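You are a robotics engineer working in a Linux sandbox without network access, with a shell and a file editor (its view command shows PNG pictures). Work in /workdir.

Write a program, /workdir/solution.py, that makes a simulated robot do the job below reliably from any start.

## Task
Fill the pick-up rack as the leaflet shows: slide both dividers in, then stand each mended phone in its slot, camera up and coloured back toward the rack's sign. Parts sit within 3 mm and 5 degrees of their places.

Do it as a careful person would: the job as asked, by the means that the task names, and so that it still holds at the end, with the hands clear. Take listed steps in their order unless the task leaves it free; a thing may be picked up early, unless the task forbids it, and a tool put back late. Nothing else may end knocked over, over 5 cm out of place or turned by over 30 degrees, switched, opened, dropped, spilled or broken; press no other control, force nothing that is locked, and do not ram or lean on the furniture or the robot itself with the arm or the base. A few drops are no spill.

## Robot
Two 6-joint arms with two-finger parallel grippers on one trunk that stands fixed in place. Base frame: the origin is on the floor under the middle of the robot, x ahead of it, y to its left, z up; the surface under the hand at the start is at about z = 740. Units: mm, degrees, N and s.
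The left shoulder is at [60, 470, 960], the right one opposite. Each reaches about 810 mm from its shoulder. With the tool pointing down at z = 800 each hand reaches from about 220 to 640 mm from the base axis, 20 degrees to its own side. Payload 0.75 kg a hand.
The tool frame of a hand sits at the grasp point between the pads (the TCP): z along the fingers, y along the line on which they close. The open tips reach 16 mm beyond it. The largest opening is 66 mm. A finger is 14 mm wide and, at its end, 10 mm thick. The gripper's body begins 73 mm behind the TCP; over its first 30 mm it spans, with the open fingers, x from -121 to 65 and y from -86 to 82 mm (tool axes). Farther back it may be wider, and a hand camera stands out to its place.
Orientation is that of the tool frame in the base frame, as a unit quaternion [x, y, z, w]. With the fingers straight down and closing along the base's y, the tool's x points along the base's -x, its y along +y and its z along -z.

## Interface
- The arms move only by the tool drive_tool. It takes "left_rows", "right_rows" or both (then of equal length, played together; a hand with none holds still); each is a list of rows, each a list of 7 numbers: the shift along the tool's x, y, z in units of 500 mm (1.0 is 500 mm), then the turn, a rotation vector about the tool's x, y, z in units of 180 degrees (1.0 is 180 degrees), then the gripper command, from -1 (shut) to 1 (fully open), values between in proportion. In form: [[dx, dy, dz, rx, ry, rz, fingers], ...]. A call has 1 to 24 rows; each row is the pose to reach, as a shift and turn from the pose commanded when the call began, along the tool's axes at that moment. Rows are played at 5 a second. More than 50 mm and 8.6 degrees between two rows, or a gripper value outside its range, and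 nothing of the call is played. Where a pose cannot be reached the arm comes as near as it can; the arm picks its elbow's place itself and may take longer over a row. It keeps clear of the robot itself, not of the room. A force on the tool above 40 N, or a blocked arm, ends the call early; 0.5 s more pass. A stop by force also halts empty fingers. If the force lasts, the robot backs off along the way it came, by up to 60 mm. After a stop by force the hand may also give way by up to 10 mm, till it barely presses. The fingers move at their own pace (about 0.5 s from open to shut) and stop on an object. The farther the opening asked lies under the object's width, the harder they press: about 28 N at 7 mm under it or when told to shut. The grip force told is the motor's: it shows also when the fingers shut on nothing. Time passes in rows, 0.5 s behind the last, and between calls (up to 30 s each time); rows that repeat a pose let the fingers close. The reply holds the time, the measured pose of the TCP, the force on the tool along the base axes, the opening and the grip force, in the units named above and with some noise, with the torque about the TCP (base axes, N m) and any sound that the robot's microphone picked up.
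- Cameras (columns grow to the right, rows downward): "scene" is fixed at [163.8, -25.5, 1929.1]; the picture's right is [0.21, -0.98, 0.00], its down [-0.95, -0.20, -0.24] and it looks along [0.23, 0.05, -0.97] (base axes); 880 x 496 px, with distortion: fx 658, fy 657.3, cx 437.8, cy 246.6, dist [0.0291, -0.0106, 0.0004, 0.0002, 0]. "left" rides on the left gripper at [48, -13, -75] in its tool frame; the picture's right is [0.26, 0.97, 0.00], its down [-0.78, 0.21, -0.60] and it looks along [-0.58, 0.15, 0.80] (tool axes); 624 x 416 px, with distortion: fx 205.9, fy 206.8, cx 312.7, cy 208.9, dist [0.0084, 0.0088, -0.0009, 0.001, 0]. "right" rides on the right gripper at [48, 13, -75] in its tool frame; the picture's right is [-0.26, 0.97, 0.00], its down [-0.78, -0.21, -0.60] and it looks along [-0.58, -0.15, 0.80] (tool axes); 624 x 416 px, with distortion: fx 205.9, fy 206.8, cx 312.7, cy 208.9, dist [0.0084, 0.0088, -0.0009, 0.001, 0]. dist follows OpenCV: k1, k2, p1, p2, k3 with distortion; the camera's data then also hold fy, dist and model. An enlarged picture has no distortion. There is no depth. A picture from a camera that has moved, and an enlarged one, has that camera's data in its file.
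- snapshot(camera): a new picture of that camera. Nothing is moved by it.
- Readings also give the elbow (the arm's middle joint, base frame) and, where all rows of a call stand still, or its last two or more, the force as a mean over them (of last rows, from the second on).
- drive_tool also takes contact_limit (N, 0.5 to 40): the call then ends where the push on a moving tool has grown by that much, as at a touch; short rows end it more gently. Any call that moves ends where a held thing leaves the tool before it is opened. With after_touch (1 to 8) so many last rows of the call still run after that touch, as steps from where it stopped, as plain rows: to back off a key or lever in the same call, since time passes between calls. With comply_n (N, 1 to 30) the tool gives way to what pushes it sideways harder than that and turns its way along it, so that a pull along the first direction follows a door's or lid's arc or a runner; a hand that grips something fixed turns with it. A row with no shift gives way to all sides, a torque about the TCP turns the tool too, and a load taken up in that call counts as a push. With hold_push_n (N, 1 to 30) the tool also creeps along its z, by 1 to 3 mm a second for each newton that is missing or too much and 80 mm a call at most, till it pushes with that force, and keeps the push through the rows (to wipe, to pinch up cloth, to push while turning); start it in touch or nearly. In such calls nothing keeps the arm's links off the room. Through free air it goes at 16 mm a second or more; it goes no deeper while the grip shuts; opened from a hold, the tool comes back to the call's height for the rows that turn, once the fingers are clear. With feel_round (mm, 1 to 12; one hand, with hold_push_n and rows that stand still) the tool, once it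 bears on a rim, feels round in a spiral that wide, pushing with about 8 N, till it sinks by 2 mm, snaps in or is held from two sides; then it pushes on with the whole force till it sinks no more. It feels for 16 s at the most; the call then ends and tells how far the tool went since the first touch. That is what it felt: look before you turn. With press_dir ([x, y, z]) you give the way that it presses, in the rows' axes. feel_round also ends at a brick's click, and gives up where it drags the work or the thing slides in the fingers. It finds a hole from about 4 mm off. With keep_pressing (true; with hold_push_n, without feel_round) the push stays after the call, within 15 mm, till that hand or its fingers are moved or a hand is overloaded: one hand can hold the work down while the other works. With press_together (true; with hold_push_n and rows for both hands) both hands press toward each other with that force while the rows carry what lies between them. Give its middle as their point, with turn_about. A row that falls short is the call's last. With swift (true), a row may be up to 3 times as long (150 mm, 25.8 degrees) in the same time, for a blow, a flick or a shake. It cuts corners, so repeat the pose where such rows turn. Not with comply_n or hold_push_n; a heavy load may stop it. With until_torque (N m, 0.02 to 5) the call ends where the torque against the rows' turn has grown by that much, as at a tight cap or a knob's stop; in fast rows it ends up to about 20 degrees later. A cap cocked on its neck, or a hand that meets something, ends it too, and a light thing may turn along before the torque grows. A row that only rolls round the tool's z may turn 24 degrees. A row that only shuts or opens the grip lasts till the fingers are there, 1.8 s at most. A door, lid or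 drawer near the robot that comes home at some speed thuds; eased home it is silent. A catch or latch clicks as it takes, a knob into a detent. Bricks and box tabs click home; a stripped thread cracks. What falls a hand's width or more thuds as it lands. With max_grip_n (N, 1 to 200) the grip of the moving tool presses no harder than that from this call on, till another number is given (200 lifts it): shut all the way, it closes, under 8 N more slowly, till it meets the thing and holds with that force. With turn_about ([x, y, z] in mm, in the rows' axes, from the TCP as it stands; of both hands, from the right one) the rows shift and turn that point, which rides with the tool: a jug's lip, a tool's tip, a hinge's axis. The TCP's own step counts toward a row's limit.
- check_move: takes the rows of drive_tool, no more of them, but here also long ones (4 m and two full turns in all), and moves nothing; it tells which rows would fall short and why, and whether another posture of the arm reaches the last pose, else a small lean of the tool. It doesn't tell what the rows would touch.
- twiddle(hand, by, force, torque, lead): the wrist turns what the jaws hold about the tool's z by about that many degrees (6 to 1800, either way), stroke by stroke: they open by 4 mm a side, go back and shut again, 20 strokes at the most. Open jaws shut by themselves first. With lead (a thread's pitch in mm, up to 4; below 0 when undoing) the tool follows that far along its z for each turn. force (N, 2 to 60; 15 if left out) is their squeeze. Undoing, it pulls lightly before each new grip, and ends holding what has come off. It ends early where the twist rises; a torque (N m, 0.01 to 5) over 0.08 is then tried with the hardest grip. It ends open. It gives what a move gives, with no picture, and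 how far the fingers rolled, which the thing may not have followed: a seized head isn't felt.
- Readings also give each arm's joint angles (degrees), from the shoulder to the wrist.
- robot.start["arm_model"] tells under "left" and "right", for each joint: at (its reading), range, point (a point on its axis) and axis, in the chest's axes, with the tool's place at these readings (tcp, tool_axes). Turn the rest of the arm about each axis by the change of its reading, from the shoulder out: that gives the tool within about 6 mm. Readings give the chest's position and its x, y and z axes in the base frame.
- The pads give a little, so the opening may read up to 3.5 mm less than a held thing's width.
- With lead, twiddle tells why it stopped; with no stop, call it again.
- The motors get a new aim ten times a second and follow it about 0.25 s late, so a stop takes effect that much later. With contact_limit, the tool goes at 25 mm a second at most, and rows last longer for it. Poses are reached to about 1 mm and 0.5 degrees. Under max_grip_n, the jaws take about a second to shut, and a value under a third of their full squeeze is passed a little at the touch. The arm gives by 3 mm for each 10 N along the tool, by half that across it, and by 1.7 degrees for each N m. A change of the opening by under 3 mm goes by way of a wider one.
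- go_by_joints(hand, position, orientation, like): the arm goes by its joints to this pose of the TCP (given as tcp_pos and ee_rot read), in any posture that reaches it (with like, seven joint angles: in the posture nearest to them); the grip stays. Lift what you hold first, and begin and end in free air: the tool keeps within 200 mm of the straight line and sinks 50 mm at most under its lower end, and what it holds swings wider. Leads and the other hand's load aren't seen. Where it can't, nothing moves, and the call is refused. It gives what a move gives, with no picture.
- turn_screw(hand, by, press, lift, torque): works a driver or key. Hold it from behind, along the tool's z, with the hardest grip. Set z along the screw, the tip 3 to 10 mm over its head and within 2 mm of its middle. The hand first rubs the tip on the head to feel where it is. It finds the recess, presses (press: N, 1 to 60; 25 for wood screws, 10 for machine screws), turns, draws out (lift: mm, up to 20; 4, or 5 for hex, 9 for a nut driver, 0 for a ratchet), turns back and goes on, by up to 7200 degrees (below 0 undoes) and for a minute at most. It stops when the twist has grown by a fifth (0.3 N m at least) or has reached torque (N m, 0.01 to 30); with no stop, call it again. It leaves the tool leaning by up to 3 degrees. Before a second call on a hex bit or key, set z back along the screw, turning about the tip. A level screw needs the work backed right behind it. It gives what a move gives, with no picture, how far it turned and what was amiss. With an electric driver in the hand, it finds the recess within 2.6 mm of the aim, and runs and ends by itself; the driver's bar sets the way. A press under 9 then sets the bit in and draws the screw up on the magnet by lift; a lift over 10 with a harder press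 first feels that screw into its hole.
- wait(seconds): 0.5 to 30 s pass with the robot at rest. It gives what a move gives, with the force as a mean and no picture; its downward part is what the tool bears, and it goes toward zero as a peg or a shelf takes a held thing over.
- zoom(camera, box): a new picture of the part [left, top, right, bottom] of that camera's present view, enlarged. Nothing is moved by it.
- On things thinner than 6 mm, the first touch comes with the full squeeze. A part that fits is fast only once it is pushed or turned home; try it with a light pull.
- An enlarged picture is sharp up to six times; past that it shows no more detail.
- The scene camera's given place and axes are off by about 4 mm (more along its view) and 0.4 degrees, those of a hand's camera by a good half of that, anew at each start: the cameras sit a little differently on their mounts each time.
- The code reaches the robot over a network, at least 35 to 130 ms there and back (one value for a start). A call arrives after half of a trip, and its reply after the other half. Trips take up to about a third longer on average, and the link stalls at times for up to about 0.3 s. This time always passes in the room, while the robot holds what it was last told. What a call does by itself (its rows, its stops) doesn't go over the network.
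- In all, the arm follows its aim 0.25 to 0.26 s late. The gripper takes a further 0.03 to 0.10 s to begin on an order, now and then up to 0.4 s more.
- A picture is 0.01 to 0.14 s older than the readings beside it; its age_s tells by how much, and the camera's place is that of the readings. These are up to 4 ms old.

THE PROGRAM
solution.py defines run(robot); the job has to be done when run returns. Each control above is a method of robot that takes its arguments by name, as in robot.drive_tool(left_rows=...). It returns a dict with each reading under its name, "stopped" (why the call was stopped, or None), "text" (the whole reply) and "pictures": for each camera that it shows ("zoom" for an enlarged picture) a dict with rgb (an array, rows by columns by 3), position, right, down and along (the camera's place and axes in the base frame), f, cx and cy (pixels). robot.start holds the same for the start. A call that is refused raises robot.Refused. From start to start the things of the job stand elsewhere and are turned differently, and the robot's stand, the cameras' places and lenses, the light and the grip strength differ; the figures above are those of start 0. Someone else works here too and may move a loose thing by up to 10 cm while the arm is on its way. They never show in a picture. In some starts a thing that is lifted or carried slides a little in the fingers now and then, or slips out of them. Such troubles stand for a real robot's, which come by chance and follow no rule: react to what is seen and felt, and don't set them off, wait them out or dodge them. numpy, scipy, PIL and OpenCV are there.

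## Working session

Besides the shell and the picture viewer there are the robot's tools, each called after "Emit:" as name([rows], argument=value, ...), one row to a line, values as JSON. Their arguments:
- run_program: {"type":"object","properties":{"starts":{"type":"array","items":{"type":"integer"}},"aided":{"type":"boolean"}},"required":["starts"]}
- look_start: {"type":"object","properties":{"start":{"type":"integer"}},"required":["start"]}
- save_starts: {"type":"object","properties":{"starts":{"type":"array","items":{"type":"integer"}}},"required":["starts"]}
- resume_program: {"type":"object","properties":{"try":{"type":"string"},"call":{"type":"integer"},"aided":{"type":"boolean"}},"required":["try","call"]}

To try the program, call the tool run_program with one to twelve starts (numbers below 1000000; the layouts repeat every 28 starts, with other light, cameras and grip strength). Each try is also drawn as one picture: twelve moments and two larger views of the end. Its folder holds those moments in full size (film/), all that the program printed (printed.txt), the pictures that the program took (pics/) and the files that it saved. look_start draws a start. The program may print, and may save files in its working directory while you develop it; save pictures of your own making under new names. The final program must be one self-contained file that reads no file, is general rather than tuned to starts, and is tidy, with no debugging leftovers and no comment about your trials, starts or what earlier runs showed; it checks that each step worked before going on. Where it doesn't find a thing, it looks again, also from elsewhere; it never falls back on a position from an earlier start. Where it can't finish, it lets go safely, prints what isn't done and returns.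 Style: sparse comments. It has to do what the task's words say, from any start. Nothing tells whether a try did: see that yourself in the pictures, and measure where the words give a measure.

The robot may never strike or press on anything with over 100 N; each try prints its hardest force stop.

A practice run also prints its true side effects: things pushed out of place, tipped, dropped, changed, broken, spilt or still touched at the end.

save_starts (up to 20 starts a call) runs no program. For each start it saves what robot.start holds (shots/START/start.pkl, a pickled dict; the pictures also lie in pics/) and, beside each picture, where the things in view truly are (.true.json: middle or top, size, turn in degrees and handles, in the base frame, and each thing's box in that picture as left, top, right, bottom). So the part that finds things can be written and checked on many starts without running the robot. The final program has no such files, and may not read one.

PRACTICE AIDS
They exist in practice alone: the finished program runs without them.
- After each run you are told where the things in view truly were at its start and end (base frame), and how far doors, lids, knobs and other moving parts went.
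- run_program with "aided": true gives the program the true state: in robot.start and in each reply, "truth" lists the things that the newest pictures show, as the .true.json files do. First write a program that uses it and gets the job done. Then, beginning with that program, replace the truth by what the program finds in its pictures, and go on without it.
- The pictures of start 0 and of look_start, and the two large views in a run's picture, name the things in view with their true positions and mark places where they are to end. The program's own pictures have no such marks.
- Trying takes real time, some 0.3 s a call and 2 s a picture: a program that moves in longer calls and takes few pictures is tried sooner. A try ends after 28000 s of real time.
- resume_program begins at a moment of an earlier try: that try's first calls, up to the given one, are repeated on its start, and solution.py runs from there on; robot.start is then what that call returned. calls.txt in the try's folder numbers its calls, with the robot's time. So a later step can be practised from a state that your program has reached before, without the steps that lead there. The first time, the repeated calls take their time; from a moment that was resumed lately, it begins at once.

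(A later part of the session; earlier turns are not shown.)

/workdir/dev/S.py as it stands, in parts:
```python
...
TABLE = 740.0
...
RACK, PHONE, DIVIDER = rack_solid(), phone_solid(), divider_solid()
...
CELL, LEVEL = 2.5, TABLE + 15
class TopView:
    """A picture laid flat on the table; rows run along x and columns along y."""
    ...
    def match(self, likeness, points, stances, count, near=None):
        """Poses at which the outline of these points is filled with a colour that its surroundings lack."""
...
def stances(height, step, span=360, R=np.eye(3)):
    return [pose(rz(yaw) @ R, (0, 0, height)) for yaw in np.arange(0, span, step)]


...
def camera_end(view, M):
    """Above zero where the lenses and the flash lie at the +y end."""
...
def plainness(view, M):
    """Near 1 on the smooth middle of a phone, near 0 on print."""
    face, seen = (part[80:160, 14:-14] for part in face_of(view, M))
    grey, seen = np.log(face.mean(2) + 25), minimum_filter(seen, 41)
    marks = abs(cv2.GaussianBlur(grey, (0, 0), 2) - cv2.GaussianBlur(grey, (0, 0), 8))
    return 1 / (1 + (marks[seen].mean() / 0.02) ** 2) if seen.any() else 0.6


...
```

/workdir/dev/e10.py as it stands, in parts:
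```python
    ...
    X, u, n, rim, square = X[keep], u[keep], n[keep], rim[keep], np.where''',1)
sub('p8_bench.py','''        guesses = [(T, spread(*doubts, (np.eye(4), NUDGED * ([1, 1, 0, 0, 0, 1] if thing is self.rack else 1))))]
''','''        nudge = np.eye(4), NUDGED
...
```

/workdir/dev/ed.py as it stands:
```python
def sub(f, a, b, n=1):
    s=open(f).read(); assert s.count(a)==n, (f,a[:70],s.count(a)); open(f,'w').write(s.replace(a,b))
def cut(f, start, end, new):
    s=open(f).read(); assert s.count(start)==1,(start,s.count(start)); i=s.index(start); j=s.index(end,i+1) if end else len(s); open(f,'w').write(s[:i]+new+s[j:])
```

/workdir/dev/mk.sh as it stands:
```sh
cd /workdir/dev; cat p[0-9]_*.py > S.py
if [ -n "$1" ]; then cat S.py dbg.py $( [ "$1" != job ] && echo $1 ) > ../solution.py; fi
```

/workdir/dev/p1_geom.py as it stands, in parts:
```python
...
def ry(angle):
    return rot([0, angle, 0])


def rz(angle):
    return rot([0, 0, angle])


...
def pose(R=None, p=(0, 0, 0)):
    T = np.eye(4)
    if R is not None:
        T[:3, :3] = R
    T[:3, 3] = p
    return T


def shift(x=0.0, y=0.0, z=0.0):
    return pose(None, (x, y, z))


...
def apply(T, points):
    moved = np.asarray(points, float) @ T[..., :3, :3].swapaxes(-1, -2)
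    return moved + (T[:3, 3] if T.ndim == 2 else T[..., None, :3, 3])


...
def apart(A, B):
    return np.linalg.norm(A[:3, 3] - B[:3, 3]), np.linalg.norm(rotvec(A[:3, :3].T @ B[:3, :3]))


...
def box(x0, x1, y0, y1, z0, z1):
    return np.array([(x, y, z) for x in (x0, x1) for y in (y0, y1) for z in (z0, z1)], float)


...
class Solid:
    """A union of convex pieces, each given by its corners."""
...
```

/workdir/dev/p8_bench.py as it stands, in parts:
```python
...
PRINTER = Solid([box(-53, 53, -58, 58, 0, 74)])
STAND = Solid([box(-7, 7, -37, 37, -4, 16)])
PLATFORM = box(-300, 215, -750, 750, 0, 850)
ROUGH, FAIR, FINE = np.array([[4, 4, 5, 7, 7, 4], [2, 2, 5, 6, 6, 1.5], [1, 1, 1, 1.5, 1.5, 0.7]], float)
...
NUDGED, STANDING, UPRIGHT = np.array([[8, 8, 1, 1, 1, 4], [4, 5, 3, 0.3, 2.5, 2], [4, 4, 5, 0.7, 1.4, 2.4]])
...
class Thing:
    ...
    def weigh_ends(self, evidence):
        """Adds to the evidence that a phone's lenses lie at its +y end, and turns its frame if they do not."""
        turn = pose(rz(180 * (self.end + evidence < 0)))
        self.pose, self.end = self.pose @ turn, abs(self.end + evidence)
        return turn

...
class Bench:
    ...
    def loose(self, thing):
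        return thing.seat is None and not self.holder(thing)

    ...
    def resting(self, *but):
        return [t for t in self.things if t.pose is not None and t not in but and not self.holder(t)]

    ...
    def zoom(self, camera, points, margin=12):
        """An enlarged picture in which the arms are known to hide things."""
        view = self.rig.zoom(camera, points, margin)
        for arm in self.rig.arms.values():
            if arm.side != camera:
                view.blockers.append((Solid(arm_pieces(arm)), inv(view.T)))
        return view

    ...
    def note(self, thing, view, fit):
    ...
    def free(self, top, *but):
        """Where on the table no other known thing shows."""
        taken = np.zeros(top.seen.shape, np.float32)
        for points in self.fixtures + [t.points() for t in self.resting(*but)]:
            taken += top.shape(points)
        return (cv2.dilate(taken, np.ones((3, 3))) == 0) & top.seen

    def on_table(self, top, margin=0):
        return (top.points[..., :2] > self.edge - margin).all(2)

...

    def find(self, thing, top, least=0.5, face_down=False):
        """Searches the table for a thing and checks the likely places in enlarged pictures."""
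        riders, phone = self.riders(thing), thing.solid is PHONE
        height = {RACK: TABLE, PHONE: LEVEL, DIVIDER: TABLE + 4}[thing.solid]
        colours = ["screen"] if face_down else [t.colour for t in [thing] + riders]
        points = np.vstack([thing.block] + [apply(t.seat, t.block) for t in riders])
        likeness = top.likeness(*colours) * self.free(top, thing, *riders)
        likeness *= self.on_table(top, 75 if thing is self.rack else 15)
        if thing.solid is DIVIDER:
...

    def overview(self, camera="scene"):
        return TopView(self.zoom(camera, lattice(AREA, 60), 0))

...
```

```bash
cd /workdir/dev; cat > e11.py <<'EOF'
from ed import *
cut('p8_bench.py', '    def find(self, thing, top, least=0.5, face_down=False):', '    def overview(self', '''    def likely_poses(self, thing, top, face_down):
        """Yields poses on the table at which a thing may be, each with an enlarged picture."""
        riders, divider = self.riders(thing), thing.solid is DIVIDER
        for twin, x in product(self.resting(thing), (-TWIN_GAP, TWIN_GAP)):
            if divider and twin.solid is DIVIDER and self.loose(twin):
                yield twin.pose @ shift(x), self.zoom(top.view.camera, apply(twin.pose @ shift(x), thing.block), 10)
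        height = {RACK: TABLE, PHONE: LEVEL, DIVIDER: TABLE + 4}[thing.solid]
        colours = ["screen"] if face_down else [t.colour for t in [thing] + riders]
        points = np.vstack([thing.block] + [apply(t.seat, t.block) for t in riders])
        likeness = top.likeness(*colours) * self.free(top, thing, *riders)
        likeness *= self.on_table(top, 75 if thing is self.rack else 15)
        if divider:
            likeness = cv2.dilate(likeness, np.ones((3, 3)))
        turns = stances(height, 8, 360 if riders or divider else 180, ry(180 * face_down))
        for score, T in top.match(likeness, points, turns, 10 if divider else 4):
            if score > 0.05:
                close = TopView(self.zoom(top.view.camera, apply(T, points), 10))
                likeness = close.likeness(*colours) * self.free(close, thing, *riders)
                turns = [pose(rz(a) @ T[:3, :3], (0, 0, height)) for a in range(-12, 13, 3)]
                yield close.match(likeness, points, turns, 1, T[:2, 3])[0][1], close.view

    def find(self, thing, top, least=0.5, face_down=False):
        """Searches the table for a thing and checks the likely places in enlarged pictures."""
        phone, best = thing.solid is PHONE, (least - 0.05 * bool(self.riders(thing)), None, None)
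        for T, view in self.likely_poses(thing, top, face_down):
            for flip in (0,) if phone else (0, 180):
                fit = self.fit(thing, view, T @ pose(rz(flip)), np.diag(ROUGH if phone else UPRIGHT))
                merit = fit.quality * (plainness(view, fit.M) ** 0.5 if phone else 1)
                if view.camera == "scene":
                    merit *= 0.7 ** sum(apart(blank, view.T @ fit.M)[0] < 20 for blank in thing.blanks)
                best = max(best, (merit, view, fit), key=lambda b: b[0])
            if best[1] and best[0] > (0.58 if thing is self.rack else 0.72):
                break
        _, view, fit = best
        if view is None:
            return False
        thing.doubt, thing.end = FAIR, 0.0
        self.note(thing, view, fit)
        if phone:
            thing.weigh_ends(camera_end(view, fit.M))
        return True

''')
sub('p8_bench.py','STAND = Solid([box(-7, 7, -37, 37, -4, 16)])','STAND, TWIN_GAP = Solid([box(-7, 7, -37, 37, -4, 16)]), 39.5')
EOF
python3 e11.py && sh mk.sh && cat t17.py && (OMP_NUM_THREADS=1 timeout 550 python3 t17.py 0 1 2 3 2>&1 | tail -30)
```

```text
from fake import *
import sys,builtins
S.print=lambda *a,**k:None
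for n in map(int,sys.argv[1:]):
    j,r=make(n); t0=time.time(); out=[]
    for a in j.arms: j.park(a,860)
    ho=j.hand_over; cnt=[0]
    def h(*a): cnt[0]+=1; return ho(*a)
    j.hand_over=h
    goal=j.handier_pose()
    if goal is not None:
        out.append('slide %s'%untwist(pose(rz(heading(goal)-heading(j.rack.pose)),goal[:3,3]-j.rack.pose[:3,3]))[[0,1,5]].round()); j.recover=lambda:[j.park(a) for a in j.arms]; j.draw_rack_near()
    for t in sum(j.steps(),[]):
        if t.pose is None: out.append('?'); continue
        cnt[0]=0
        try: j.place(t); out.append(str(cnt[0])+'E'*(j.right.grasp.width>20))
        except Trouble as e:
            import traceback; fr=traceback.extract_tb(e.__traceback__)
            out.append('[%s: %s @%s]'%(t.name,e,'>'.join(f.name for f in fr[1:] if f.name not in('h',))))
            for a in j.arms: a.load=None; a.q=a.aim=a.joints(j.berths[a]); r.T[a.side]=j.berths[a]; r.state[a.side+'_joint angles']=np.insert(a.q*MIRROR[a.side],2,0); r.state[a.side+'_tcp_pos']=j.berths[a][:3,3]; r.state[a.side+'_ee_rot']=Rotation.from_matrix(j.berths[a][:3,:3]).as_quat()
            t.expect(j.rack.pose@t.place); t.seat=t.place
    print(n,' '.join(out),'rows',r.rows,'calls',r.calls,'cpu',round(time.time()-t0),flush=True)
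0 slide [-36.   0. -18.] 0 0 1 1 1 1 1 1 1 1 1 rows 2282 calls 327 cpu 38
1 0 0 1 1 1 1 1 1 2 1 1 rows 1919 calls 304 cpu 26
2 0 0 2 1 1 1 1 3 2 2 1 rows 2383 calls 360 cpu 40
3 0 0 1 1 1 1 1 1 1 1 2 rows 1970 calls 305 cpu 22
```

```bash
cd /workdir/dev; sh mk.sh job; mkdir -p old/v9; cp p[0-9]_*.py old/v9/; (OMP_NUM_THREADS=1 timeout 550 python3 t17.py 4 5 6 7 8 > /tmp/a.txt 2>&1 &  OMP_NUM_THREADS=1 timeout 550 python3 t17.py 9 10 11 12 13 > /tmp/b.txt 2>&1; wait); cat /tmp/a.txt /tmp/b.txt
```

```text
4 0 0 2 3 1 1 1 2 2 1 1 rows 2563 calls 368 cpu 28
5 0 0 1 1 1 1 1 1 2 1 1 rows 2038 calls 309 cpu 20
6 slide [-12.   0. -12.] 0 0 1 1 2 2 1 3 1 1 2 rows 2250 calls 357 cpu 20
7 0 0 1 1 1 1 1 1 2 1 1 rows 2118 calls 313 cpu 18
8 slide [-24. -12. -18.] 0 0 1 1 1 1 1 1 2 1 2 rows 2330 calls 340 cpu 22
9 0 0 2 3 1 1 1 2 2 1 1 rows 2446 calls 364 cpu 34
10 0 0 1 1 1 1 1 1 2 1 1 rows 2069 calls 316 cpu 24
11 0 0 1 3 1 3 1 2 2 2 1 rows 2613 calls 381 cpu 29
12 0 0 1 1 1 2 1 1 1 1 2 rows 2122 calls 324 cpu 23
13 0 0 1 1 1 1 1 2 2 1 1 rows 2250 calls 331 cpu 26
```

Emit:
run_program(starts=[38,58,140,171,124,32,30,39,33,34,28,37], aided=true)

```text
start 38: the program ran to its end; ended at 996 s after 636 calls; force stops 0; side effects: none; picture: runs/026_start38/film.png
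truly, at the start (base frame, mm): pick-up rack middle [494.0, -357.0, 788.0], turned -24.0 degrees; rack divider middle [346.0, -165.0, 796.0], turned -105.0 degrees; rack divider middle [335.0, -203.0, 796.0], turned -105.0 degrees; white mended phone middle [315.0, 178.0, 755.0], turned -68.0 degrees; blue mended phone middle [599.0, 174.0, 755.0], turned 76.0 degrees; orange mended phone middle [356.0, -14.0, 755.0], turned -91.0 degrees; green mended phone middle [566.0, -3.0, 755.0], turned -103.0 degrees; pink mended phone middle [315.0, 282.0, 753.0], turned 95.0 degrees; black mended phone middle [616.0, 263.0, 755.0], turned 76.0 degrees; red mended phone middle [360.0, 76.0, 755.0], turned 89.0 degrees; yellow mended phone middle [582.0, 86.0, 755.0], turned -103.0 degrees; purple mended phone middle [620.0, -159.0, 746.0], turned 144.0 degrees; divider stand middle [340.0, -186.0, 752.0], turned -105.0 degrees; short phone mat middle [361.0, 121.0, 745.0], turned -92.0 degrees; long phone mat middle [582.0, 86.0, 745.0], turned -101.0 degrees
truly, at the end (base frame, mm): pick-up rack middle [494.0, -357.0, 788.0], turned -24.0 degrees; rack divider middle [532.0, -374.0, 800.0], turned -24.0 degrees; rack divider middle [457.0, -340.0, 800.0], turned -24.0 degrees; white mended phone middle [434.0, -287.0, 846.0], turned -24.0 degrees; blue mended phone middle [510.0, -321.0, 846.0], turned -24.0 degrees; orange mended phone middle [587.0, -356.0, 846.0], turned -24.0 degrees; green mended phone middle [420.0, -323.0, 828.0], turned -24.0 degrees; pink mended phone middle [496.0, -357.0, 828.0], turned -24.0 degrees; black mended phone middle [572.0, -391.0, 828.0], turned -24.0 degrees; red mended phone middle [403.0, -360.0, 810.0], turned -24.0 degrees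; yellow mended phone middle [478.0, -394.0, 810.0], turned -24.0 degrees; purple mended phone middle [554.0, -427.0, 810.0], turned -24.0 degrees; mailer right front ear middle [317.0, 655.0, 741.0], turned to -0.0 degrees (shut 90.0, open 0.0); mailer front wall middle [316.0, 775.0, 741.0], turned to 0.0 degrees (shut 90.0, open 0.0); mailer right outer wall middle [405.0, 644.0, 741.0], turned to -0.0 degrees (shut 90.0, open 0.0); mailer middle [405.0, 775.0, 741.0], turned -90.0 degrees
truly, parts that move: mailer right front ear turns from 90 (shut) to 0 (open) degrees: -0 at the start, -0 to -0 on the way, -0 at the end; mailer front wall turns from 90 (shut) to 0 (open) degrees: 0 at the start, 0 to 0 on the way, 0 at the end; mailer right outer wall turns from 90 (shut) to 0 (open) degrees: -0 at the start, -0 to -0 on the way, -0 at the end; mailer right inner wall turns from 90 (shut) to 0 (open) degrees: 0 at the start, 0 to 0 on the way, 0 at the end
The rack is filled.
calls 636 real 1311 sim 995.5

start 58: the program ran to its end; ended at 1111 s after 767 calls; force stops 0; side effects: none; picture: runs/026_start58/film.png
truly, at the start (base frame, mm): pick-up rack middle [407.0, -388.0, 788.0], turned -33.0 degrees; rack divider middle [338.0, -192.0, 796.0], turned -93.0 degrees; rack divider middle [336.0, -232.0, 796.0], turned -93.0 degrees; white mended phone middle [370.0, 115.0, 755.0], turned -88.0 degrees; blue mended phone middle [576.0, 93.0, 755.0], turned 78.0 degrees; orange mended phone middle [370.0, -65.0, 755.0], turned -89.0 degrees; green mended phone middle [597.0, -68.0, 755.0], turned 53.0 degrees; pink mended phone middle [348.0, 227.0, 755.0], turned -170.0 degrees; black mended phone middle [682.0, 216.0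, 750.0], turned -88.0 degrees; red mended phone middle [332.0, 21.0, 755.0], turned -86.0 degrees; yellow mended phone middle [517.0, -173.0, 755.0], turned -110.0 degrees; purple mended phone middle [631.0, -375.0, 744.0], turned 14.0 degrees; short phone mat middle [370.0, 70.0, 745.0], turned -90.0 degrees; divider stand middle [337.0, -214.0, 752.0], turned -93.0 degrees; long phone mat middle [561.0, 4.0, 745.0], turned -99.0 degrees; charger middle [328.0, 334.0, 750.0], turned -94.0 degrees
truly, at the end (base frame, mm): pick-up rack middle [407.0, -388.0, 788.0], turned -33.0 degrees; rack divider middle [372.0, -365.0, 800.0], turned -33.0 degrees; rack divider middle [443.0, -410.0, 800.0], turned -32.0 degrees; white mended phone middle [356.0, -310.0, 846.0], turned -33.0 degrees; blue mended phone middle [430.0, -354.0, 846.0], turned -33.0 degrees; orange mended phone middle [497.0, -400.0, 846.0], turned -33.0 degrees; green mended phone middle [336.0, -345.0, 828.0], turned -33.0 degrees; pink mended phone middle [408.0, -386.0, 828.0], turned -33.0 degrees; black mended phone middle [477.0, -435.0, 828.0], turned -32.0 degrees; red mended phone middle [313.0, -378.0, 810.0], turned -33.0 degrees; yellow mended phone middle [384.0, -423.0, 810.0], turned -33.0 degrees; purple mended phone middle [454.0, -468.0, 810.0], turned -32.0 degrees; mailer front wall middle [316.0, 725.0, 741.0], turned to 0.0 degrees (shut 90.0, open 0.0); mailer right front ear middle [317.0, 605.0, 741.0], turned to -0.0 degrees (shut 90.0, open 0.0); mailer middle [405.0, 725.0, 741.0], turned -90.0 degrees; mailer right outer wall middle [405.0, 594.0, 741.0], turned to -0.0 degrees (shut 90.0, open 0.0)
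truly, parts that move: mailer front wall turns from 90 (shut) to 0 (open) degrees: 0 at the start, 0 to 0 on the way, 0 at the end; mailer right front ear turns from 90 (shut) to 0 (open) degrees: -0 at the start, -0 to -0 on the way, -0 at the end; mailer right outer wall turns from 90 (shut) to 0 (open) degrees: -0 at the start, -0 to -0 on the way, -0 at the end; mailer left front ear turns from 90 (shut) to 0 (open) degrees: -0 at the start, -0 to -0 on the way, -0 at the end; mailer right inner wall turns from 90 (shut) to 0 (open) degrees: 0 at the start, 0 to 0 on the way, 0 at the end
The rack is filled.
calls 767 real 1477 sim 1111.3

start 140: the program ran to its end; ended at 1276 s after 945 calls; force stops 0; side effects: none; picture: runs/026_start140/film.png
truly, at the start (base frame, mm): pick-up rack middle [576.0, -218.0, 788.0], turned 83.0 degrees; rack divider middle [350.0, -47.0, 796.0], turned -76.0 degrees; rack divider middle [360.0, -85.0, 796.0], turned -76.0 degrees; white mended phone middle [343.0, 251.0, 755.0], turned -89.0 degrees; blue mended phone middle [592.0, 277.0, 755.0], turned 87.0 degrees; orange mended phone middle [341.0, 71.0, 755.0], turned -90.0 degrees; green mended phone middle [591.0, 97.0, 755.0], turned -92.0 degrees; pink mended phone middle [295.0, 369.0, 754.0], turned 180.0 degrees; black mended phone middle [679.0, 368.0, 751.0], turned -83.0 degrees; red mended phone middle [342.0, 161.0, 755.0], turned 90.0 degrees; yellow mended phone middle [592.0, 187.0, 755.0], turned -92.0 degrees; purple mended phone middle [591.0, 7.0, 755.0], turned -88.0 degrees; divider stand middle [355.0, -68.0, 752.0], turned -76.0 degrees; short phone mat middle [343.0, 206.0, 745.0], turned -91.0 degrees
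truly, at the end (base frame, mm): pick-up rack middle [540.0, -218.0, 788.0], turned 66.0 degrees; rack divider middle [558.0, -180.0, 800.0], turned 65.0 degrees; rack divider middle [523.0, -256.0, 800.0], turned 66.0 degrees; white mended phone middle [470.0, -278.0, 846.0], turned 66.0 degrees; blue mended phone middle [504.0, -201.0, 846.0], turned 66.0 degrees; orange mended phone middle [538.0, -124.0, 846.0], turned 66.0 degrees; green mended phone middle [505.0, -294.0, 828.0], turned 66.0 degrees; pink mended phone middle [539.0, -219.0, 828.0], turned 66.0 degrees; black mended phone middle [575.0, -144.0, 828.0], turned 65.0 degrees; red mended phone middle [541.0, -310.0, 810.0], turned 66.0 degrees; yellow mended phone middle [576.0, -236.0, 810.0], turned 66.0 degrees; purple mended phone middle [611.0, -160.0, 810.0], turned 65.0 degrees; mailer right front ear middle [317.0, 755.0, 741.0], turned to -0.0 degrees (shut 90.0, open 0.0); mailer right wall top middle [405.0, 708.0, 741.0], turned to 0.0 degrees (shut 90.0, open 0.0); mailer right inner wall middle [405.0, 673.0, 741.0], turned to 0.0 degrees (shut 90.0, open 0.0); mailer right outer wall middle [405.0, 744.0, 741.0], turned to -0.0 degrees (shut 90.0, open 0.0)
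truly, parts that move: mailer right front ear turns from 90 (shut) to 0 (open) degrees: -0 at the start, -0 to -0 on the way, -0 at the end; mailer right wall top turns from 90 (shut) to 0 (open) degrees: 0 at the start, 0 to 0 on the way, 0 at the end; mailer right inner wall turns from 90 (shut) to 0 (open) degrees: 0 at the start, 0 to 0 on the way, 0 at the end; mailer right outer wall turns from 90 (shut) to 0 (open) degrees: -0 at the start, -0 to -0 on the way, -0 at the end
Trying again: the orange phone has left the left hand.
Trying again: the orange phone has left the left hand.
Trying again: the fingers do not get round the pink phone.
Trying again: the fingers do not get round the pink phone.
Trying again: the yellow phone has left the left hand.
Trying again: the yellow phone lies askew in the left hand.
Trying again: the yellow phone has left the left hand.
Trying again: the fingers do not get round the red phone.
Trying again: the fingers do not get round the red phone.
The rack is filled.
calls 945 real 1739 sim 1275.9

start 171: the program ran to its end; ended at 931 s after 669 calls; force stops 0; side effects: none; picture: runs/026_start171/film.png
truly, at the start (base frame, mm): pick-up rack middle [512.0, -281.0, 788.0], turned 171.0 degrees; rack divider middle [332.0, -85.0, 796.0], turned -113.0 degrees; rack divider middle [317.0, -122.0, 796.0], turned -113.0 degrees; white mended phone middle [349.0, 253.0, 755.0], turned -87.0 degrees; blue mended phone middle [532.0, 265.0, 755.0], turned 87.0 degrees; orange mended phone middle [352.0, 73.0, 755.0], turned -88.0 degrees; green mended phone middle [582.0, 81.0, 755.0], turned -102.0 degrees; pink mended phone middle [333.0, 366.0, 754.0], turned 148.0 degrees; black mended phone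 middle [503.0, 413.0, 746.0], turned -90.0 degrees; red mended phone middle [350.0, 163.0, 755.0], turned 92.0 degrees; yellow mended phone middle [532.0, 175.0, 755.0], turned -92.0 degrees; purple mended phone middle [485.0, -115.0, 744.0], turned -22.0 degrees; divider stand middle [324.0, -105.0, 752.0], turned -113.0 degrees; short phone mat middle [350.0, 208.0, 745.0], turned -89.0 degrees; long phone mat middle [532.0, 175.0, 745.0], turned -90.0 degrees
truly, at the end (base frame, mm): pick-up rack middle [515.0, -279.0, 788.0], turned 171.0 degrees; rack divider middle [557.0, -285.0, 800.0], turned 171.0 degrees; rack divider middle [474.0, -271.0, 800.0], turned 170.0 degrees; white mended phone middle [590.0, -331.0, 846.0], turned 170.0 degrees; blue mended phone middle [509.0, -318.0, 846.0], turned 170.0 degrees; orange mended phone middle [427.0, -304.0, 846.0], turned 170.0 degrees; green mended phone middle [597.0, -292.0, 828.0], turned 171.0 degrees; pink mended phone middle [515.0, -279.0, 828.0], turned 170.0 degrees; black mended phone middle [432.0, -264.0, 828.0], turned 171.0 degrees; red mended phone middle [605.0, -252.0, 810.0], turned 171.0 degrees; yellow mended phone middle [523.0, -238.0, 810.0], turned 170.0 degrees; purple mended phone middle [439.0, -225.0, 810.0], turned 171.0 degrees; mailer right front ear middle [317.0, 755.0, 741.0], turned to -0.0 degrees (shut 90.0, open 0.0); mailer front wall middle [316.0, 875.0, 741.0], turned to 0.0 degrees (shut 90.0, open 0.0)
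truly, parts that move: mailer right inner wall turns from 90 (shut) to 0 (open) degrees: 0 at the start, 0 to 0 on the way, 0 at the end; mailer right front ear turns from 90 (shut) to 0 (open) degrees: -0 at the start, -0 to -0 on the way, -0 at the end; mailer front wall turns from 90 (shut) to 0 (open) degrees: 0 at the start, 0 to 0 on the way, 0 at the end; mailer right outer wall turns from 90 (shut) to 0 (open) degrees: -0 at the start, -0 to -0 on the way, -0 at the end; mailer left front ear turns from 90 (shut) to 0 (open) degrees: -0 at the start, -0 to -0 on the way, -0 at the end; mailer right wall top turns from 90 (shut) to 0 (open) degrees: 0 at the start, 0 to 0 on the way, 0 at the end
Trying again: the fingers do not get round the black phone.
Trying again: the fingers do not get round the black phone.
The rack is filled.
calls 669 real 1355 sim 930.8

start 124: the program ran to its end; ended at 1017 s after 720 calls; force stops 0; side effects: none; picture: runs/026_start124/film.png
truly, at the start (base frame, mm): pick-up rack middle [385.0, -297.0, 788.0], turned 177.0 degrees; rack divider middle [379.0, -95.0, 796.0], turned -90.0 degrees; rack divider middle [379.0, -135.0, 796.0], turned -90.0 degrees; white mended phone middle [386.0, 159.0, 755.0], turned -92.0 degrees; blue mended phone middle [639.0, 164.0, 755.0], turned -95.0 degrees; orange mended phone middle [374.0, -20.0, 755.0], turned -93.0 degrees; green mended phone middle [622.0, -363.0, 744.0], turned -171.0 degrees; pink mended phone middle [336.0, 275.0, 753.0], turned 46.0 degrees; black mended phone middle [629.0, 276.0, 755.0], turned 173.0 degrees; red mended phone middle [380.0, 70.0, 755.0], turned 87.0 degrees; yellow mended phone middle [553.0, 23.0, 755.0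], turned -161.0 degrees; purple mended phone middle [547.0, -103.0, 755.0], turned 91.0 degrees; divider stand middle [379.0, -117.0, 752.0], turned -90.0 degrees; short phone mat middle [383.0, 114.0, 745.0], turned -94.0 degrees; long phone mat middle [586.0, 79.0, 745.0], turned -96.0 degrees; charger middle [328.0, 384.0, 750.0], turned -94.0 degrees
truly, at the end (base frame, mm): pick-up rack middle [385.0, -297.0, 788.0], turned 177.0 degrees; rack divider middle [344.0, -295.0, 800.0], turned 177.0 degrees; rack divider middle [427.0, -300.0, 800.0], turned 177.0 degrees; white mended phone middle [467.0, -342.0, 846.0], turned 177.0 degrees; blue mended phone middle [383.0, -337.0, 846.0], turned 177.0 degrees; orange mended phone middle [300.0, -333.0, 846.0], turned 177.0 degrees; green mended phone middle [468.0, -302.0, 828.0], turned 177.0 degrees; pink mended phone middle [386.0, -297.0, 828.0], turned 177.0 degrees; black mended phone middle [303.0, -291.0, 828.0], turned 177.0 degrees; red mended phone middle [472.0, -261.0, 810.0], turned 177.0 degrees; yellow mended phone middle [386.0, -256.0, 810.0], turned 177.0 degrees; purple mended phone middle [305.0, -251.0, 810.0], turned 177.0 degrees; mailer right front ear middle [317.0, 655.0, 741.0], turned to -0.0 degrees (shut 90.0, open 0.0); mailer front wall middle [316.0, 775.0, 741.0], turned to 0.0 degrees (shut 90.0, open 0.0); mailer right outer wall middle [405.0, 644.0, 741.0], turned to -0.0 degrees (shut 90.0, open 0.0); mailer middle [405.0, 775.0, 741.0], turned -90.0 degrees
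truly, parts that move: mailer right front ear turns from 90 (shut) to 0 (open) degrees: -0 at the start, -0 to -0 on the way, -0 at the end; mailer front wall turns from 90 (shut) to 0 (open) degrees: 0 at the start, 0 to 0 on the way, 0 at the end; mailer right outer wall turns from 90 (shut) to 0 (open) degrees: -0 at the start, -0 to -0 on the way, -0 at the end; mailer right back ear turns from 90 (shut) to 0 (open) degrees: 0 at the start, 0 to 0 on the way, 0 at the end; mailer right inner wall turns from 90 (shut) to 0 (open) degrees: 0 at the start, 0 to 0 on the way, 0 at the end; mailer right wall top turns from 90 (shut) to 0 (open) degrees: 0 at the start, 0 to 0 on the way, 0 at the end
Trying again: the green phone is not where it was.
Trying again: the black phone is not to be seen.
The rack is filled.
calls 720 real 1456 sim 1017.3

start 32: the program ran to its end; ended at 1148 s after 721 calls; force stops 0; side effects: none; picture: runs/026_start32/film.png
truly, at the start (base frame, mm): pick-up rack middle [542.0, -399.0, 788.0], turned 24.0 degrees; rack divider middle [408.0, -107.0, 796.0], turned -113.0 degrees; rack divider middle [392.0, -144.0, 796.0], turned -113.0 degrees; white mended phone middle [368.0, 161.0, 755.0], turned -71.0 degrees; blue mended phone middle [626.0, 123.0, 755.0], turned 85.0 degrees; orange mended phone middle [321.0, -305.0, 744.0], turned 15.0 degrees; green mended phone middle [619.0, -56.0, 755.0], turned -94.0 degrees; pink mended phone middle [341.0, 247.0, 755.0], turned -71.0 degrees; black mended phone middle [708.0, 237.0, 751.0], turned -80.0 degrees; red mended phone middle [395.0, 75.0, 755.0], turned 108.0 degrees; yellow mended phone middle [623.0, 33.0, 755.0], turned -94.0 degrees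; purple mended phone middle [582.0, -166.0, 754.0], turned -96.0 degrees; mailer right outer wall middle [405.0, 594.0, 741.0], turned to -0.0 degrees (shut 90.0, open 0.0); mailer right front ear middle [317.0, 605.0, 741.0], turned to -0.0 degrees (shut 90.0, open 0.0); mailer middle [405.0, 725.0, 741.0], turned -90.0 degrees; mailer right wall top middle [405.0, 558.0, 741.0], turned to 0.0 degrees (shut 90.0, open 0.0)
truly, at the end (base frame, mm): pick-up rack middle [542.0, -399.0, 788.0], turned 24.0 degrees; rack divider middle [580.0, -383.0, 800.0], turned 24.0 degrees; rack divider middle [505.0, -416.0, 800.0], turned 24.0 degrees; white mended phone middle [449.0, -397.0, 846.0], turned 24.0 degrees; blue mended phone middle [527.0, -364.0, 846.0], turned 24.0 degrees; orange mended phone middle [604.0, -330.0, 846.0], turned 24.0 degrees; green mended phone middle [467.0, -434.0, 828.0], turned 24.0 degrees; pink mended phone middle [543.0, -400.0, 828.0], turned 23.0 degrees; black mended phone middle [619.0, -366.0, 828.0], turned 24.0 degrees; red mended phone middle [482.0, -469.0, 810.0], turned 24.0 degrees; yellow mended phone middle [559.0, -436.0, 810.0], turned 24.0 degrees; purple mended phone middle [637.0, -403.0, 810.0], turned 24.0 degrees; mailer left front ear middle [317.0, 845.0, 741.0], turned to -0.0 degrees (shut 90.0, open 0.0); mailer front wall middle [316.0, 725.0, 741.0], turned to 0.0 degrees (shut 90.0, open 0.0); mailer right front ear middle [317.0, 605.0, 741.0], turned to -0.0 degrees (shut 90.0, open 0.0); mailer middle [405.0, 725.0, 741.0], turned -90.0 degrees
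truly, parts that move: mailer right outer wall turns from 90 (shut) to 0 (open) degrees: -0 at the start, -0 to -0 on the way, -0 at the end; mailer right front ear turns from 90 (shut) to 0 (open) degrees: -0 at the start, -0 to -0 on the way, -0 at the end; mailer right wall top turns from 90 (shut) to 0 (open) degrees: 0 at the start, 0 to 0 on the way, 0 at the end; mailer left front ear turns from 90 (shut) to 0 (open) degrees: -0 at the start, -0 to -0 on the way, -0 at the end; mailer front wall turns from 90 (shut) to 0 (open) degrees: 0 at the start, 0 to 0 on the way, 0 at the end; mailer left outer wall turns from 90 (shut) to 0 (open) degrees: -0 at the start, -0 to -0 on the way, -0 at the end; mailer right back ear turns from 90 (shut) to 0 (open) degrees: 0 at the start, 0 to 0 on the way, 0 at the end; mailer back wall turns from 90 (shut) to 0 (open) degrees: -0 at the start, -0 to -0 on the way, -0 at the end
The rack is filled.
calls 721 real 1450 sim 1147.7

start 30: the program ran to its end; ended at 1014 s after 726 calls; force stops 0; side effects: none; picture: runs/026_start30/film.png
truly, at the start (base frame, mm): pick-up rack middle [407.0, -388.0, 788.0], turned -33.0 degrees; rack divider middle [338.0, -192.0, 796.0], turned -93.0 degrees; rack divider middle [336.0, -232.0, 796.0], turned -93.0 degrees; white mended phone middle [370.0, 115.0, 755.0], turned -88.0 degrees; blue mended phone middle [576.0, 93.0, 755.0], turned 78.0 degrees; orange mended phone middle [370.0, -65.0, 755.0], turned -89.0 degrees; green mended phone middle [597.0, -68.0, 755.0], turned 53.0 degrees; pink mended phone middle [348.0, 227.0, 755.0], turned -170.0 degrees; black mended phone middle [682.0, 216.0, 750.0], turned -88.0 degrees; red mended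 phone middle [332.0, 21.0, 755.0], turned -86.0 degrees; yellow mended phone middle [517.0, -173.0, 755.0], turned -110.0 degrees; purple mended phone middle [631.0, -375.0, 744.0], turned 14.0 degrees; short phone mat middle [370.0, 70.0, 745.0], turned -90.0 degrees; long phone mat middle [561.0, 4.0, 745.0], turned -99.0 degrees; divider stand middle [337.0, -214.0, 752.0], turned -93.0 degrees; charger middle [328.0, 334.0, 750.0], turned -94.0 degrees
truly, at the end (base frame, mm): pick-up rack middle [407.0, -388.0, 788.0], turned -33.0 degrees; rack divider middle [442.0, -410.0, 800.0], turned -33.0 degrees; rack divider middle [372.0, -365.0, 800.0], turned -33.0 degrees; white mended phone middle [356.0, -310.0, 846.0], turned -33.0 degrees; blue mended phone middle [426.0, -355.0, 846.0], turned -33.0 degrees; orange mended phone middle [496.0, -400.0, 846.0], turned -33.0 degrees; green mended phone middle [335.0, -344.0, 828.0], turned -33.0 degrees; pink mended phone middle [405.0, -389.0, 828.0], turned -33.0 degrees; black mended phone middle [478.0, -434.0, 828.0], turned -32.0 degrees; red mended phone middle [314.0, -378.0, 810.0], turned -33.0 degrees; yellow mended phone middle [384.0, -423.0, 810.0], turned -33.0 degrees; purple mended phone middle [455.0, -467.0, 810.0], turned -33.0 degrees; mailer front wall middle [316.0, 725.0, 741.0], turned to 0.0 degrees (shut 90.0, open 0.0); mailer right front ear middle [317.0, 605.0, 741.0], turned to -0.0 degrees (shut 90.0, open 0.0); mailer middle [405.0, 725.0, 741.0], turned -90.0 degrees; mailer right outer wall middle [405.0, 594.0, 741.0], turned to -0.0 degrees (shut 90.0, open 0.0)
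truly, parts that move: mailer front wall turns from 90 (shut) to 0 (open) degrees: 0 at the start, 0 to 0 on the way, 0 at the end; mailer right front ear turns from 90 (shut) to 0 (open) degrees: -0 at the start, -0 to -0 on the way, -0 at the end; mailer right outer wall turns from 90 (shut) to 0 (open) degrees: -0 at the start, -0 to -0 on the way, -0 at the end; mailer left front ear turns from 90 (shut) to 0 (open) degrees: -0 at the start, -0 to -0 on the way, -0 at the end; mailer right inner wall turns from 90 (shut) to 0 (open) degrees: 0 at the start, 0 to 0 on the way, 0 at the end; mailer right wall top turns from 90 (shut) to 0 (open) degrees: 0 at the start, 0 to 0 on the way, 0 at the end
The rack is filled.
calls 726 real 1359 sim 1014.3

start 39: the program ran to its end; ended at 1185 s after 764 calls; force stops 0; side effects: none; picture: runs/026_start39/film.png
truly, at the start (base frame, mm): pick-up rack middle [561.0, -438.0, 788.0], turned -16.0 degrees; rack divider middle [386.0, -198.0, 796.0], turned -83.0 degrees; rack divider middle [391.0, -237.0, 796.0], turned -83.0 degrees; white mended phone middle [383.0, 135.0, 755.0], turned -85.0 degrees; blue mended phone middle [631.0, 30.0, 755.0], turned 75.0 degrees; orange mended phone middle [392.0, -45.0, 755.0], turned -86.0 degrees; green mended phone middle [594.0, -146.0, 755.0], turned -104.0 degrees; pink mended phone middle [379.0, 224.0, 755.0], turned -85.0 degrees; black mended phone middle [649.0, 118.0, 755.0], turned 75.0 degrees; red mended phone middle [387.0, 45.0, 755.0], turned 94.0 degrees; yellow mended phone middle [613.0, -58.0, 755.0], turned -104.0 degrees; purple mended phone middle [576.0, -234.0, 755.0], turned -100.0 degrees; short phone mat middle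 [385.0, 90.0, 745.0], turned -87.0 degrees; divider stand middle [388.0, -219.0, 752.0], turned -83.0 degrees; long phone mat middle [613.0, -58.0, 745.0], turned -102.0 degrees; charger middle [378.0, 334.0, 750.0], turned -94.0 degrees
truly, at the end (base frame, mm): pick-up rack middle [561.0, -438.0, 788.0], turned -16.0 degrees; rack divider middle [601.0, -450.0, 800.0], turned -16.0 degrees; rack divider middle [521.0, -427.0, 800.0], turned -16.0 degrees; white mended phone middle [490.0, -378.0, 846.0], turned -16.0 degrees; blue mended phone middle [570.0, -400.0, 846.0], turned -16.0 degrees; orange mended phone middle [651.0, -423.0, 846.0], turned -16.0 degrees; green mended phone middle [480.0, -416.0, 828.0], turned -16.0 degrees; pink mended phone middle [561.0, -438.0, 828.0], turned -16.0 degrees; black mended phone middle [641.0, -459.0, 828.0], turned -16.0 degrees; red mended phone middle [469.0, -454.0, 810.0], turned -16.0 degrees; yellow mended phone middle [551.0, -477.0, 810.0], turned -17.0 degrees; purple mended phone middle [629.0, -500.0, 810.0], turned -16.0 degrees; mailer front wall middle [366.0, 725.0, 741.0], turned to 0.0 degrees (shut 90.0, open 0.0); mailer right front ear middle [367.0, 605.0, 741.0], turned to -0.0 degrees (shut 90.0, open 0.0); mailer middle [455.0, 725.0, 741.0], turned -90.0 degrees; mailer left front ear middle [367.0, 845.0, 741.0], turned to -0.0 degrees (shut 90.0, open 0.0)
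truly, parts that move: mailer front wall turns from 90 (shut) to 0 (open) degrees: 0 at the start, 0 to 0 on the way, 0 at the end; mailer right front ear turns from 90 (shut) to 0 (open) degrees: -0 at the start, -0 to -0 on the way, -0 at the end; mailer left front ear turns from 90 (shut) to 0 (open) degrees: -0 at the start, -0 to -0 on the way, -0 at the end; mailer right inner wall turns from 90 (shut) to 0 (open) degrees: 0 at the start, 0 to 0 on the way, 0 at the end; mailer right wall top turns from 90 (shut) to 0 (open) degrees: 0 at the start, 0 to 0 on the way, 0 at the end; mailer right back ear turns from 90 (shut) to 0 (open) degrees: 0 at the start, 0 to 0 on the way, 0 at the end; mailer right lid wing turns from 90 (shut) to 0 (open) degrees: 0 at the start, 0 to 0 on the way, 0 at the end; mailer right outer wall turns from 90 (shut) to 0 (open) degrees: -0 at the start, -0 to -0 on the way, -0 at the end
The rack is filled.
calls 764 real 1486 sim 1184.7

start 33: the program ran to its end; ended at 870 s after 608 calls; force stops 0; side effects: none; picture: runs/026_start33/film.png
truly, at the start (base frame, mm): pick-up rack middle [471.0, -333.0, 788.0], turned -56.0 degrees; rack divider middle [351.0, -79.0, 796.0], turned -115.0 degrees; rack divider middle [334.0, -116.0, 796.0], turned -115.0 degrees; white mended phone middle [351.0, 183.0, 755.0], turned -88.0 degrees; blue mended phone middle [513.0, 184.0, 755.0], turned 87.0 degrees; orange mended phone middle [351.0, 3.0, 755.0], turned -89.0 degrees; green mended phone middle [513.0, 4.0, 755.0], turned -92.0 degrees; pink mended phone middle [330.0, 287.0, 755.0], turned 93.0 degrees; black mended phone middle [472.0, 270.0, 755.0], turned 88.0 degrees; red mended phone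 middle [351.0, 93.0, 755.0], turned 91.0 degrees; yellow mended phone middle [513.0, 94.0, 755.0], turned -92.0 degrees; purple mended phone middle [514.0, -86.0, 755.0], turned -88.0 degrees; short phone mat middle [351.0, 138.0, 745.0], turned -90.0 degrees; long phone mat middle [513.0, 94.0, 745.0], turned -90.0 degrees; divider stand middle [342.0, -99.0, 752.0], turned -115.0 degrees; charger middle [328.0, 384.0, 750.0], turned -94.0 degrees
truly, at the end (base frame, mm): pick-up rack middle [471.0, -332.0, 788.0], turned -56.0 degrees; rack divider middle [449.0, -298.0, 800.0], turned -56.0 degrees; rack divider middle [495.0, -366.0, 800.0], turned -56.0 degrees; white mended phone middle [457.0, -241.0, 846.0], turned -56.0 degrees; blue mended phone middle [504.0, -309.0, 846.0], turned -56.0 degrees; orange mended phone middle [551.0, -380.0, 846.0], turned -56.0 degrees; green mended phone middle [426.0, -263.0, 828.0], turned -56.0 degrees; pink mended phone middle [471.0, -332.0, 828.0], turned -56.0 degrees; black mended phone middle [516.0, -402.0, 828.0], turned -56.0 degrees; red mended phone middle [391.0, -285.0, 810.0], turned -56.0 degrees; yellow mended phone middle [437.0, -356.0, 810.0], turned -56.0 degrees; purple mended phone middle [484.0, -423.0, 810.0], turned -56.0 degrees; mailer right front ear middle [317.0, 655.0, 741.0], turned to -0.0 degrees (shut 90.0, open 0.0); mailer front wall middle [316.0, 775.0, 741.0], turned to 0.0 degrees (shut 90.0, open 0.0); mailer right outer wall middle [405.0, 644.0, 741.0], turned to -0.0 degrees (shut 90.0, open 0.0); mailer middle [405.0, 775.0, 741.0], turned -90.0 degrees
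truly, parts that move: mailer right front ear turns from 90 (shut) to 0 (open) degrees: -0 at the start, -0 to -0 on the way, -0 at the end; mailer front wall turns from 90 (shut) to 0 (open) degrees: 0 at the start, 0 to 0 on the way, 0 at the end; mailer right outer wall turns from 90 (shut) to 0 (open) degrees: -0 at the start, -0 to -0 on the way, -0 at the end
Trying again: the black phone has left the left hand.
The rack is filled.
calls 608 real 1253 sim 870.2

start 34: the program ran to its end; ended at 962 s after 650 calls; force stops 0; side effects: none; picture: runs/026_start34/film.png
truly, at the start (base frame, mm): pick-up rack middle [593.0, -415.0, 788.0], turned -92.0 degrees; rack divider middle [380.0, -166.0, 796.0], turned -86.0 degrees; rack divider middle [384.0, -206.0, 796.0], turned -86.0 degrees; white mended phone middle [364.0, 85.0, 755.0], turned -83.0 degrees; blue mended phone middle [578.0, 52.0, 755.0], turned -95.0 degrees; orange mended phone middle [379.0, -95.0, 755.0], turned -84.0 degrees; green mended phone middle [551.0, -135.0, 755.0], turned -104.0 degrees; pink mended phone middle [356.0, 174.0, 755.0], turned -83.0 degrees; black mended phone middle [640.0, 148.0, 754.0], turned 105.0 degrees; red mended phone middle [317.0, -12.0, 754.0], turned -85.0 degrees; yellow mended phone middle [570.0, -47.0, 755.0], turned -104.0 degrees; purple mended phone middle [373.0, -462.0, 744.0], turned 100.0 degrees; short phone mat middle [368.0, 40.0, 745.0], turned -85.0 degrees; divider stand middle [382.0, -188.0, 752.0], turned -86.0 degrees; long phone mat middle [570.0, -47.0, 745.0], turned -102.0 degrees; charger middle [328.0, 284.0, 750.0], turned -94.0 degrees
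truly, at the end (base frame, mm): pick-up rack middle [581.0, -417.0, 788.0], turned -102.0 degrees; rack divider middle [590.0, -375.0, 800.0], turned -102.0 degrees; rack divider middle [572.0, -458.0, 800.0], turned -103.0 degrees; white mended phone middle [639.0, -344.0, 846.0], turned -102.0 degrees; blue mended phone middle [619.0, -426.0, 846.0], turned -102.0 degrees; orange mended phone middle [602.0, -506.0, 846.0], turned -102.0 degrees; green mended phone middle [597.0, -335.0, 828.0], turned -102.0 degrees; pink mended phone middle [580.0, -418.0, 828.0], turned -102.0 degrees; black mended phone middle [562.0, -497.0, 828.0], turned -102.0 degrees; red mended phone middle [559.0, -325.0, 810.0], turned -102.0 degrees; yellow mended phone middle [540.0, -409.0, 810.0], turned -102.0 degrees; purple mended phone middle [523.0, -488.0, 810.0], turned -102.0 degrees; mailer front wall middle [316.0, 675.0, 741.0], turned to 0.0 degrees (shut 90.0, open 0.0); mailer left front ear middle [317.0, 795.0, 741.0], turned to -0.0 degrees (shut 90.0, open 0.0); mailer middle [405.0, 675.0, 741.0], turned -90.0 degrees; mailer right front ear middle [317.0, 555.0, 741.0], turned to -0.0 degrees (shut 90.0, open 0.0)
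truly, parts that move: mailer front wall turns from 90 (shut) to 0 (open) degrees: 0 at the start, 0 to 0 on the way, 0 at the end; mailer left front ear turns from 90 (shut) to 0 (open) degrees: -0 at the start, -0 to -0 on the way, -0 at the end; mailer right front ear turns from 90 (shut) to 0 (open) degrees: -0 at the start, -0 to -0 on the way, -0 at the end; mailer right inner wall turns from 90 (shut) to 0 (open) degrees: 0 at the start, 0 to 0 on the way, 0 at the end; mailer right wall top turns from 90 (shut) to 0 (open) degrees: 0 at the start, 0 to 0 on the way, 0 at the end; mailer right lid wing turns from 90 (shut) to 0 (open) degrees: 0 at the start, 0 to 0 on the way, 0 at the end; mailer right back ear turns from 90 (shut) to 0 (open) degrees: 0 at the start, 0 to 0 on the way, 0 at the end
The rack is filled.
calls 650 real 1299 sim 961.8

start 28: the program ran to its end; ended at 1888 s after 1329 calls; force stops 0; side effects: none; picture: runs/026_start28/film.png
truly, at the start (base frame, mm): pick-up rack middle [576.0, -218.0, 788.0], turned 83.0 degrees; rack divider middle [350.0, -47.0, 796.0], turned -76.0 degrees; rack divider middle [360.0, -85.0, 796.0], turned -76.0 degrees; white mended phone middle [344.0, 251.0, 755.0], turned -89.0 degrees; blue mended phone middle [592.0, 277.0, 755.0], turned 87.0 degrees; orange mended phone middle [341.0, 71.0, 755.0], turned -90.0 degrees; green mended phone middle [591.0, 97.0, 755.0], turned -92.0 degrees; pink mended phone middle [295.0, 369.0, 754.0], turned 180.0 degrees; black mended phone middle [679.0, 368.0, 751.0], turned -83.0 degrees; red mended phone middle [342.0, 161.0, 755.0], turned 90.0 degrees; yellow mended phone middle [592.0, 187.0, 755.0], turned -92.0 degrees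; purple mended phone middle [591.0, 7.0, 755.0], turned -88.0 degrees; divider stand middle [355.0, -68.0, 752.0], turned -76.0 degrees; short phone mat middle [343.0, 206.0, 745.0], turned -91.0 degrees; long phone mat middle [592.0, 187.0, 745.0], turned -90.0 degrees
truly, at the end (base frame, mm): pick-up rack middle [478.0, -202.0, 788.0], turned 84.0 degrees; rack divider middle [483.0, -160.0, 800.0], turned 84.0 degrees; rack divider middle [473.0, -243.0, 800.0], turned 84.0 degrees; white mended phone middle [430.0, -281.0, 846.0], turned 84.0 degrees; blue mended phone middle [440.0, -196.0, 846.0], turned 84.0 degrees; orange mended phone middle [449.0, -114.0, 846.0], turned 84.0 degrees; green mended phone middle [471.0, -285.0, 828.0], turned 84.0 degrees; pink mended phone middle [296.0, 369.0, 754.0], turned -178.0 degrees; black mended phone middle [488.0, -118.0, 828.0], turned 83.0 degrees; red mended phone middle [509.0, -288.0, 810.0], turned 84.0 degrees; yellow mended phone middle [520.0, -206.0, 810.0], turned 84.0 degrees; purple mended phone middle [529.0, -123.0, 810.0], turned 84.0 degrees; mailer right front ear middle [317.0, 755.0, 741.0], turned to -0.0 degrees (shut 90.0, open 0.0); mailer right wall top middle [405.0, 708.0, 741.0], turned to 0.0 degrees (shut 90.0, open 0.0); mailer right inner wall middle [405.0, 673.0, 741.0], turned to 0.0 degrees (shut 90.0, open 0.0); mailer right outer wall middle [405.0, 744.0, 741.0], turned to -0.0 degrees (shut 90.0, open 0.0)
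truly, parts that move: mailer right front ear turns from 90 (shut) to 0 (open) degrees: -0 at the start, -0 to -0 on the way, -0 at the end; mailer right wall top turns from 90 (shut) to 0 (open) degrees: 0 at the start, 0 to 0 on the way, 0 at the end; mailer right inner wall turns from 90 (shut) to 0 (open) degrees: 0 at the start, 0 to 0 on the way, 0 at the end; mailer right outer wall turns from 90 (shut) to 0 (open) degrees: -0 at the start, -0 to -0 on the way, -0 at the end
Leaving it for now: the fingers do not get round the pink phone.
Trying again: the fingers do not get round the pink phone.
Trying again: the fingers do not get round the pink phone.
Trying again: the pink phone is out of reach.
Trying again: the fingers do not get round the pink phone.
Trying again: the fingers do not get round the pink phone.
Leaving it for now: the fingers do not get round the pink phone.
Trying again: the fingers do not get round the pink phone.
Trying again: the pink phone is out of reach.
Trying again: the fingers do not get round the pink phone.
Trying again: the fingers do not get round the pink phone.
Trying again: the fingers do not get round the pink phone.
Leaving it for now: the fingers do not get round the pink phone.
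Not in place: pink phone.
calls 1329 real 2464 sim 1887.8

start 37: the program ran to its end; ended at 1051 s after 676 calls; force stops 0; side effects: none; picture: runs/026_start37/film.png
truly, at the start (base frame, mm): pick-up rack middle [391.0, -397.0, 788.0], turned -41.0 degrees; rack divider middle [352.0, -160.0, 796.0], turned -78.0 degrees; rack divider middle [361.0, -199.0, 796.0], turned -78.0 degrees; white mended phone middle [370.0, 102.0, 755.0], turned -93.0 degrees; blue mended phone middle [562.0, 56.0, 755.0], turned 91.0 degrees; orange mended phone middle [365.0, -81.0, 755.0], turned -96.0 degrees; green mended phone middle [593.0, -136.0, 753.0], turned 144.0 degrees; pink mended phone middle [378.0, 192.0, 755.0], turned -93.0 degrees; black mended phone middle [607.0, 197.0, 750.0], turned 81.0 degrees; red mended phone middle [362.0, 12.0, 755.0], turned 86.0 degrees; yellow mended phone middle [538.0, -21.0, 755.0], turned -94.0 degrees; purple mended phone middle [618.0, -423.0, 744.0], turned 171.0 degrees; mailer right outer wall middle [405.0, 544.0, 741.0], turned to -0.0 degrees (shut 90.0, open 0.0); mailer middle [405.0, 675.0, 741.0], turned -90.0 degrees; mailer right front ear middle [317.0, 555.0, 741.0], turned to -0.0 degrees (shut 90.0, open 0.0); mailer right wall top middle [405.0, 508.0, 741.0], turned to 0.0 degrees (shut 90.0, open 0.0)
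truly, at the end (base frame, mm): pick-up rack middle [390.0, -397.0, 788.0], turned -41.0 degrees; rack divider middle [359.0, -369.0, 800.0], turned -41.0 degrees; rack divider middle [422.0, -424.0, 800.0], turned -41.0 degrees; white mended phone middle [352.0, -312.0, 846.0], turned -41.0 degrees; blue mended phone middle [415.0, -367.0, 846.0], turned -41.0 degrees; orange mended phone middle [478.0, -422.0, 846.0], turned -41.0 degrees; green mended phone middle [327.0, -342.0, 828.0], turned -41.0 degrees; pink mended phone middle [389.0, -396.0, 828.0], turned -42.0 degrees; black mended phone middle [452.0, -452.0, 828.0], turned -41.0 degrees; red mended phone middle [301.0, -372.0, 810.0], turned -41.0 degrees; yellow mended phone middle [363.0, -427.0, 810.0], turned -41.0 degrees; purple mended phone middle [426.0, -482.0, 810.0], turned -42.0 degrees; mailer front wall middle [316.0, 675.0, 741.0], turned to 0.0 degrees (shut 90.0, open 0.0); mailer left front ear middle [317.0, 795.0, 741.0], turned to -0.0 degrees (shut 90.0, open 0.0); mailer middle [405.0, 675.0, 741.0], turned -90.0 degrees; mailer right front ear middle [317.0, 555.0, 741.0], turned to -0.0 degrees (shut 90.0, open 0.0)
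truly, parts that move: mailer right outer wall turns from 90 (shut) to 0 (open) degrees: -0 at the start, -0 to -0 on the way, -0 at the end; mailer right front ear turns from 90 (shut) to 0 (open) degrees: -0 at the start, -0 to -0 on the way, -0 at the end; mailer right wall top turns from 90 (shut) to 0 (open) degrees: 0 at the start, 0 to 0 on the way, 0 at the end; mailer front wall turns from 90 (shut) to 0 (open) degrees: 0 at the start, 0 to 0 on the way, 0 at the end; mailer left front ear turns from 90 (shut) to 0 (open) degrees: -0 at the start, -0 to -0 on the way, -0 at the end; mailer right back ear turns from 90 (shut) to 0 (open) degrees: 0 at the start, 0 to 0 on the way, 0 at the end; mailer right inner wall turns from 90 (shut) to 0 (open) degrees: 0 at the start, 0 to 0 on the way, 0 at the end; mailer right lid wing turns from 90 (shut) to 0 (open) degrees: 0 at the start, 0 to 0 on the way, 0 at the end
Trying again: the black phone has left the left hand.
The rack is filled.
calls 676 real 1411 sim 1051.0
```

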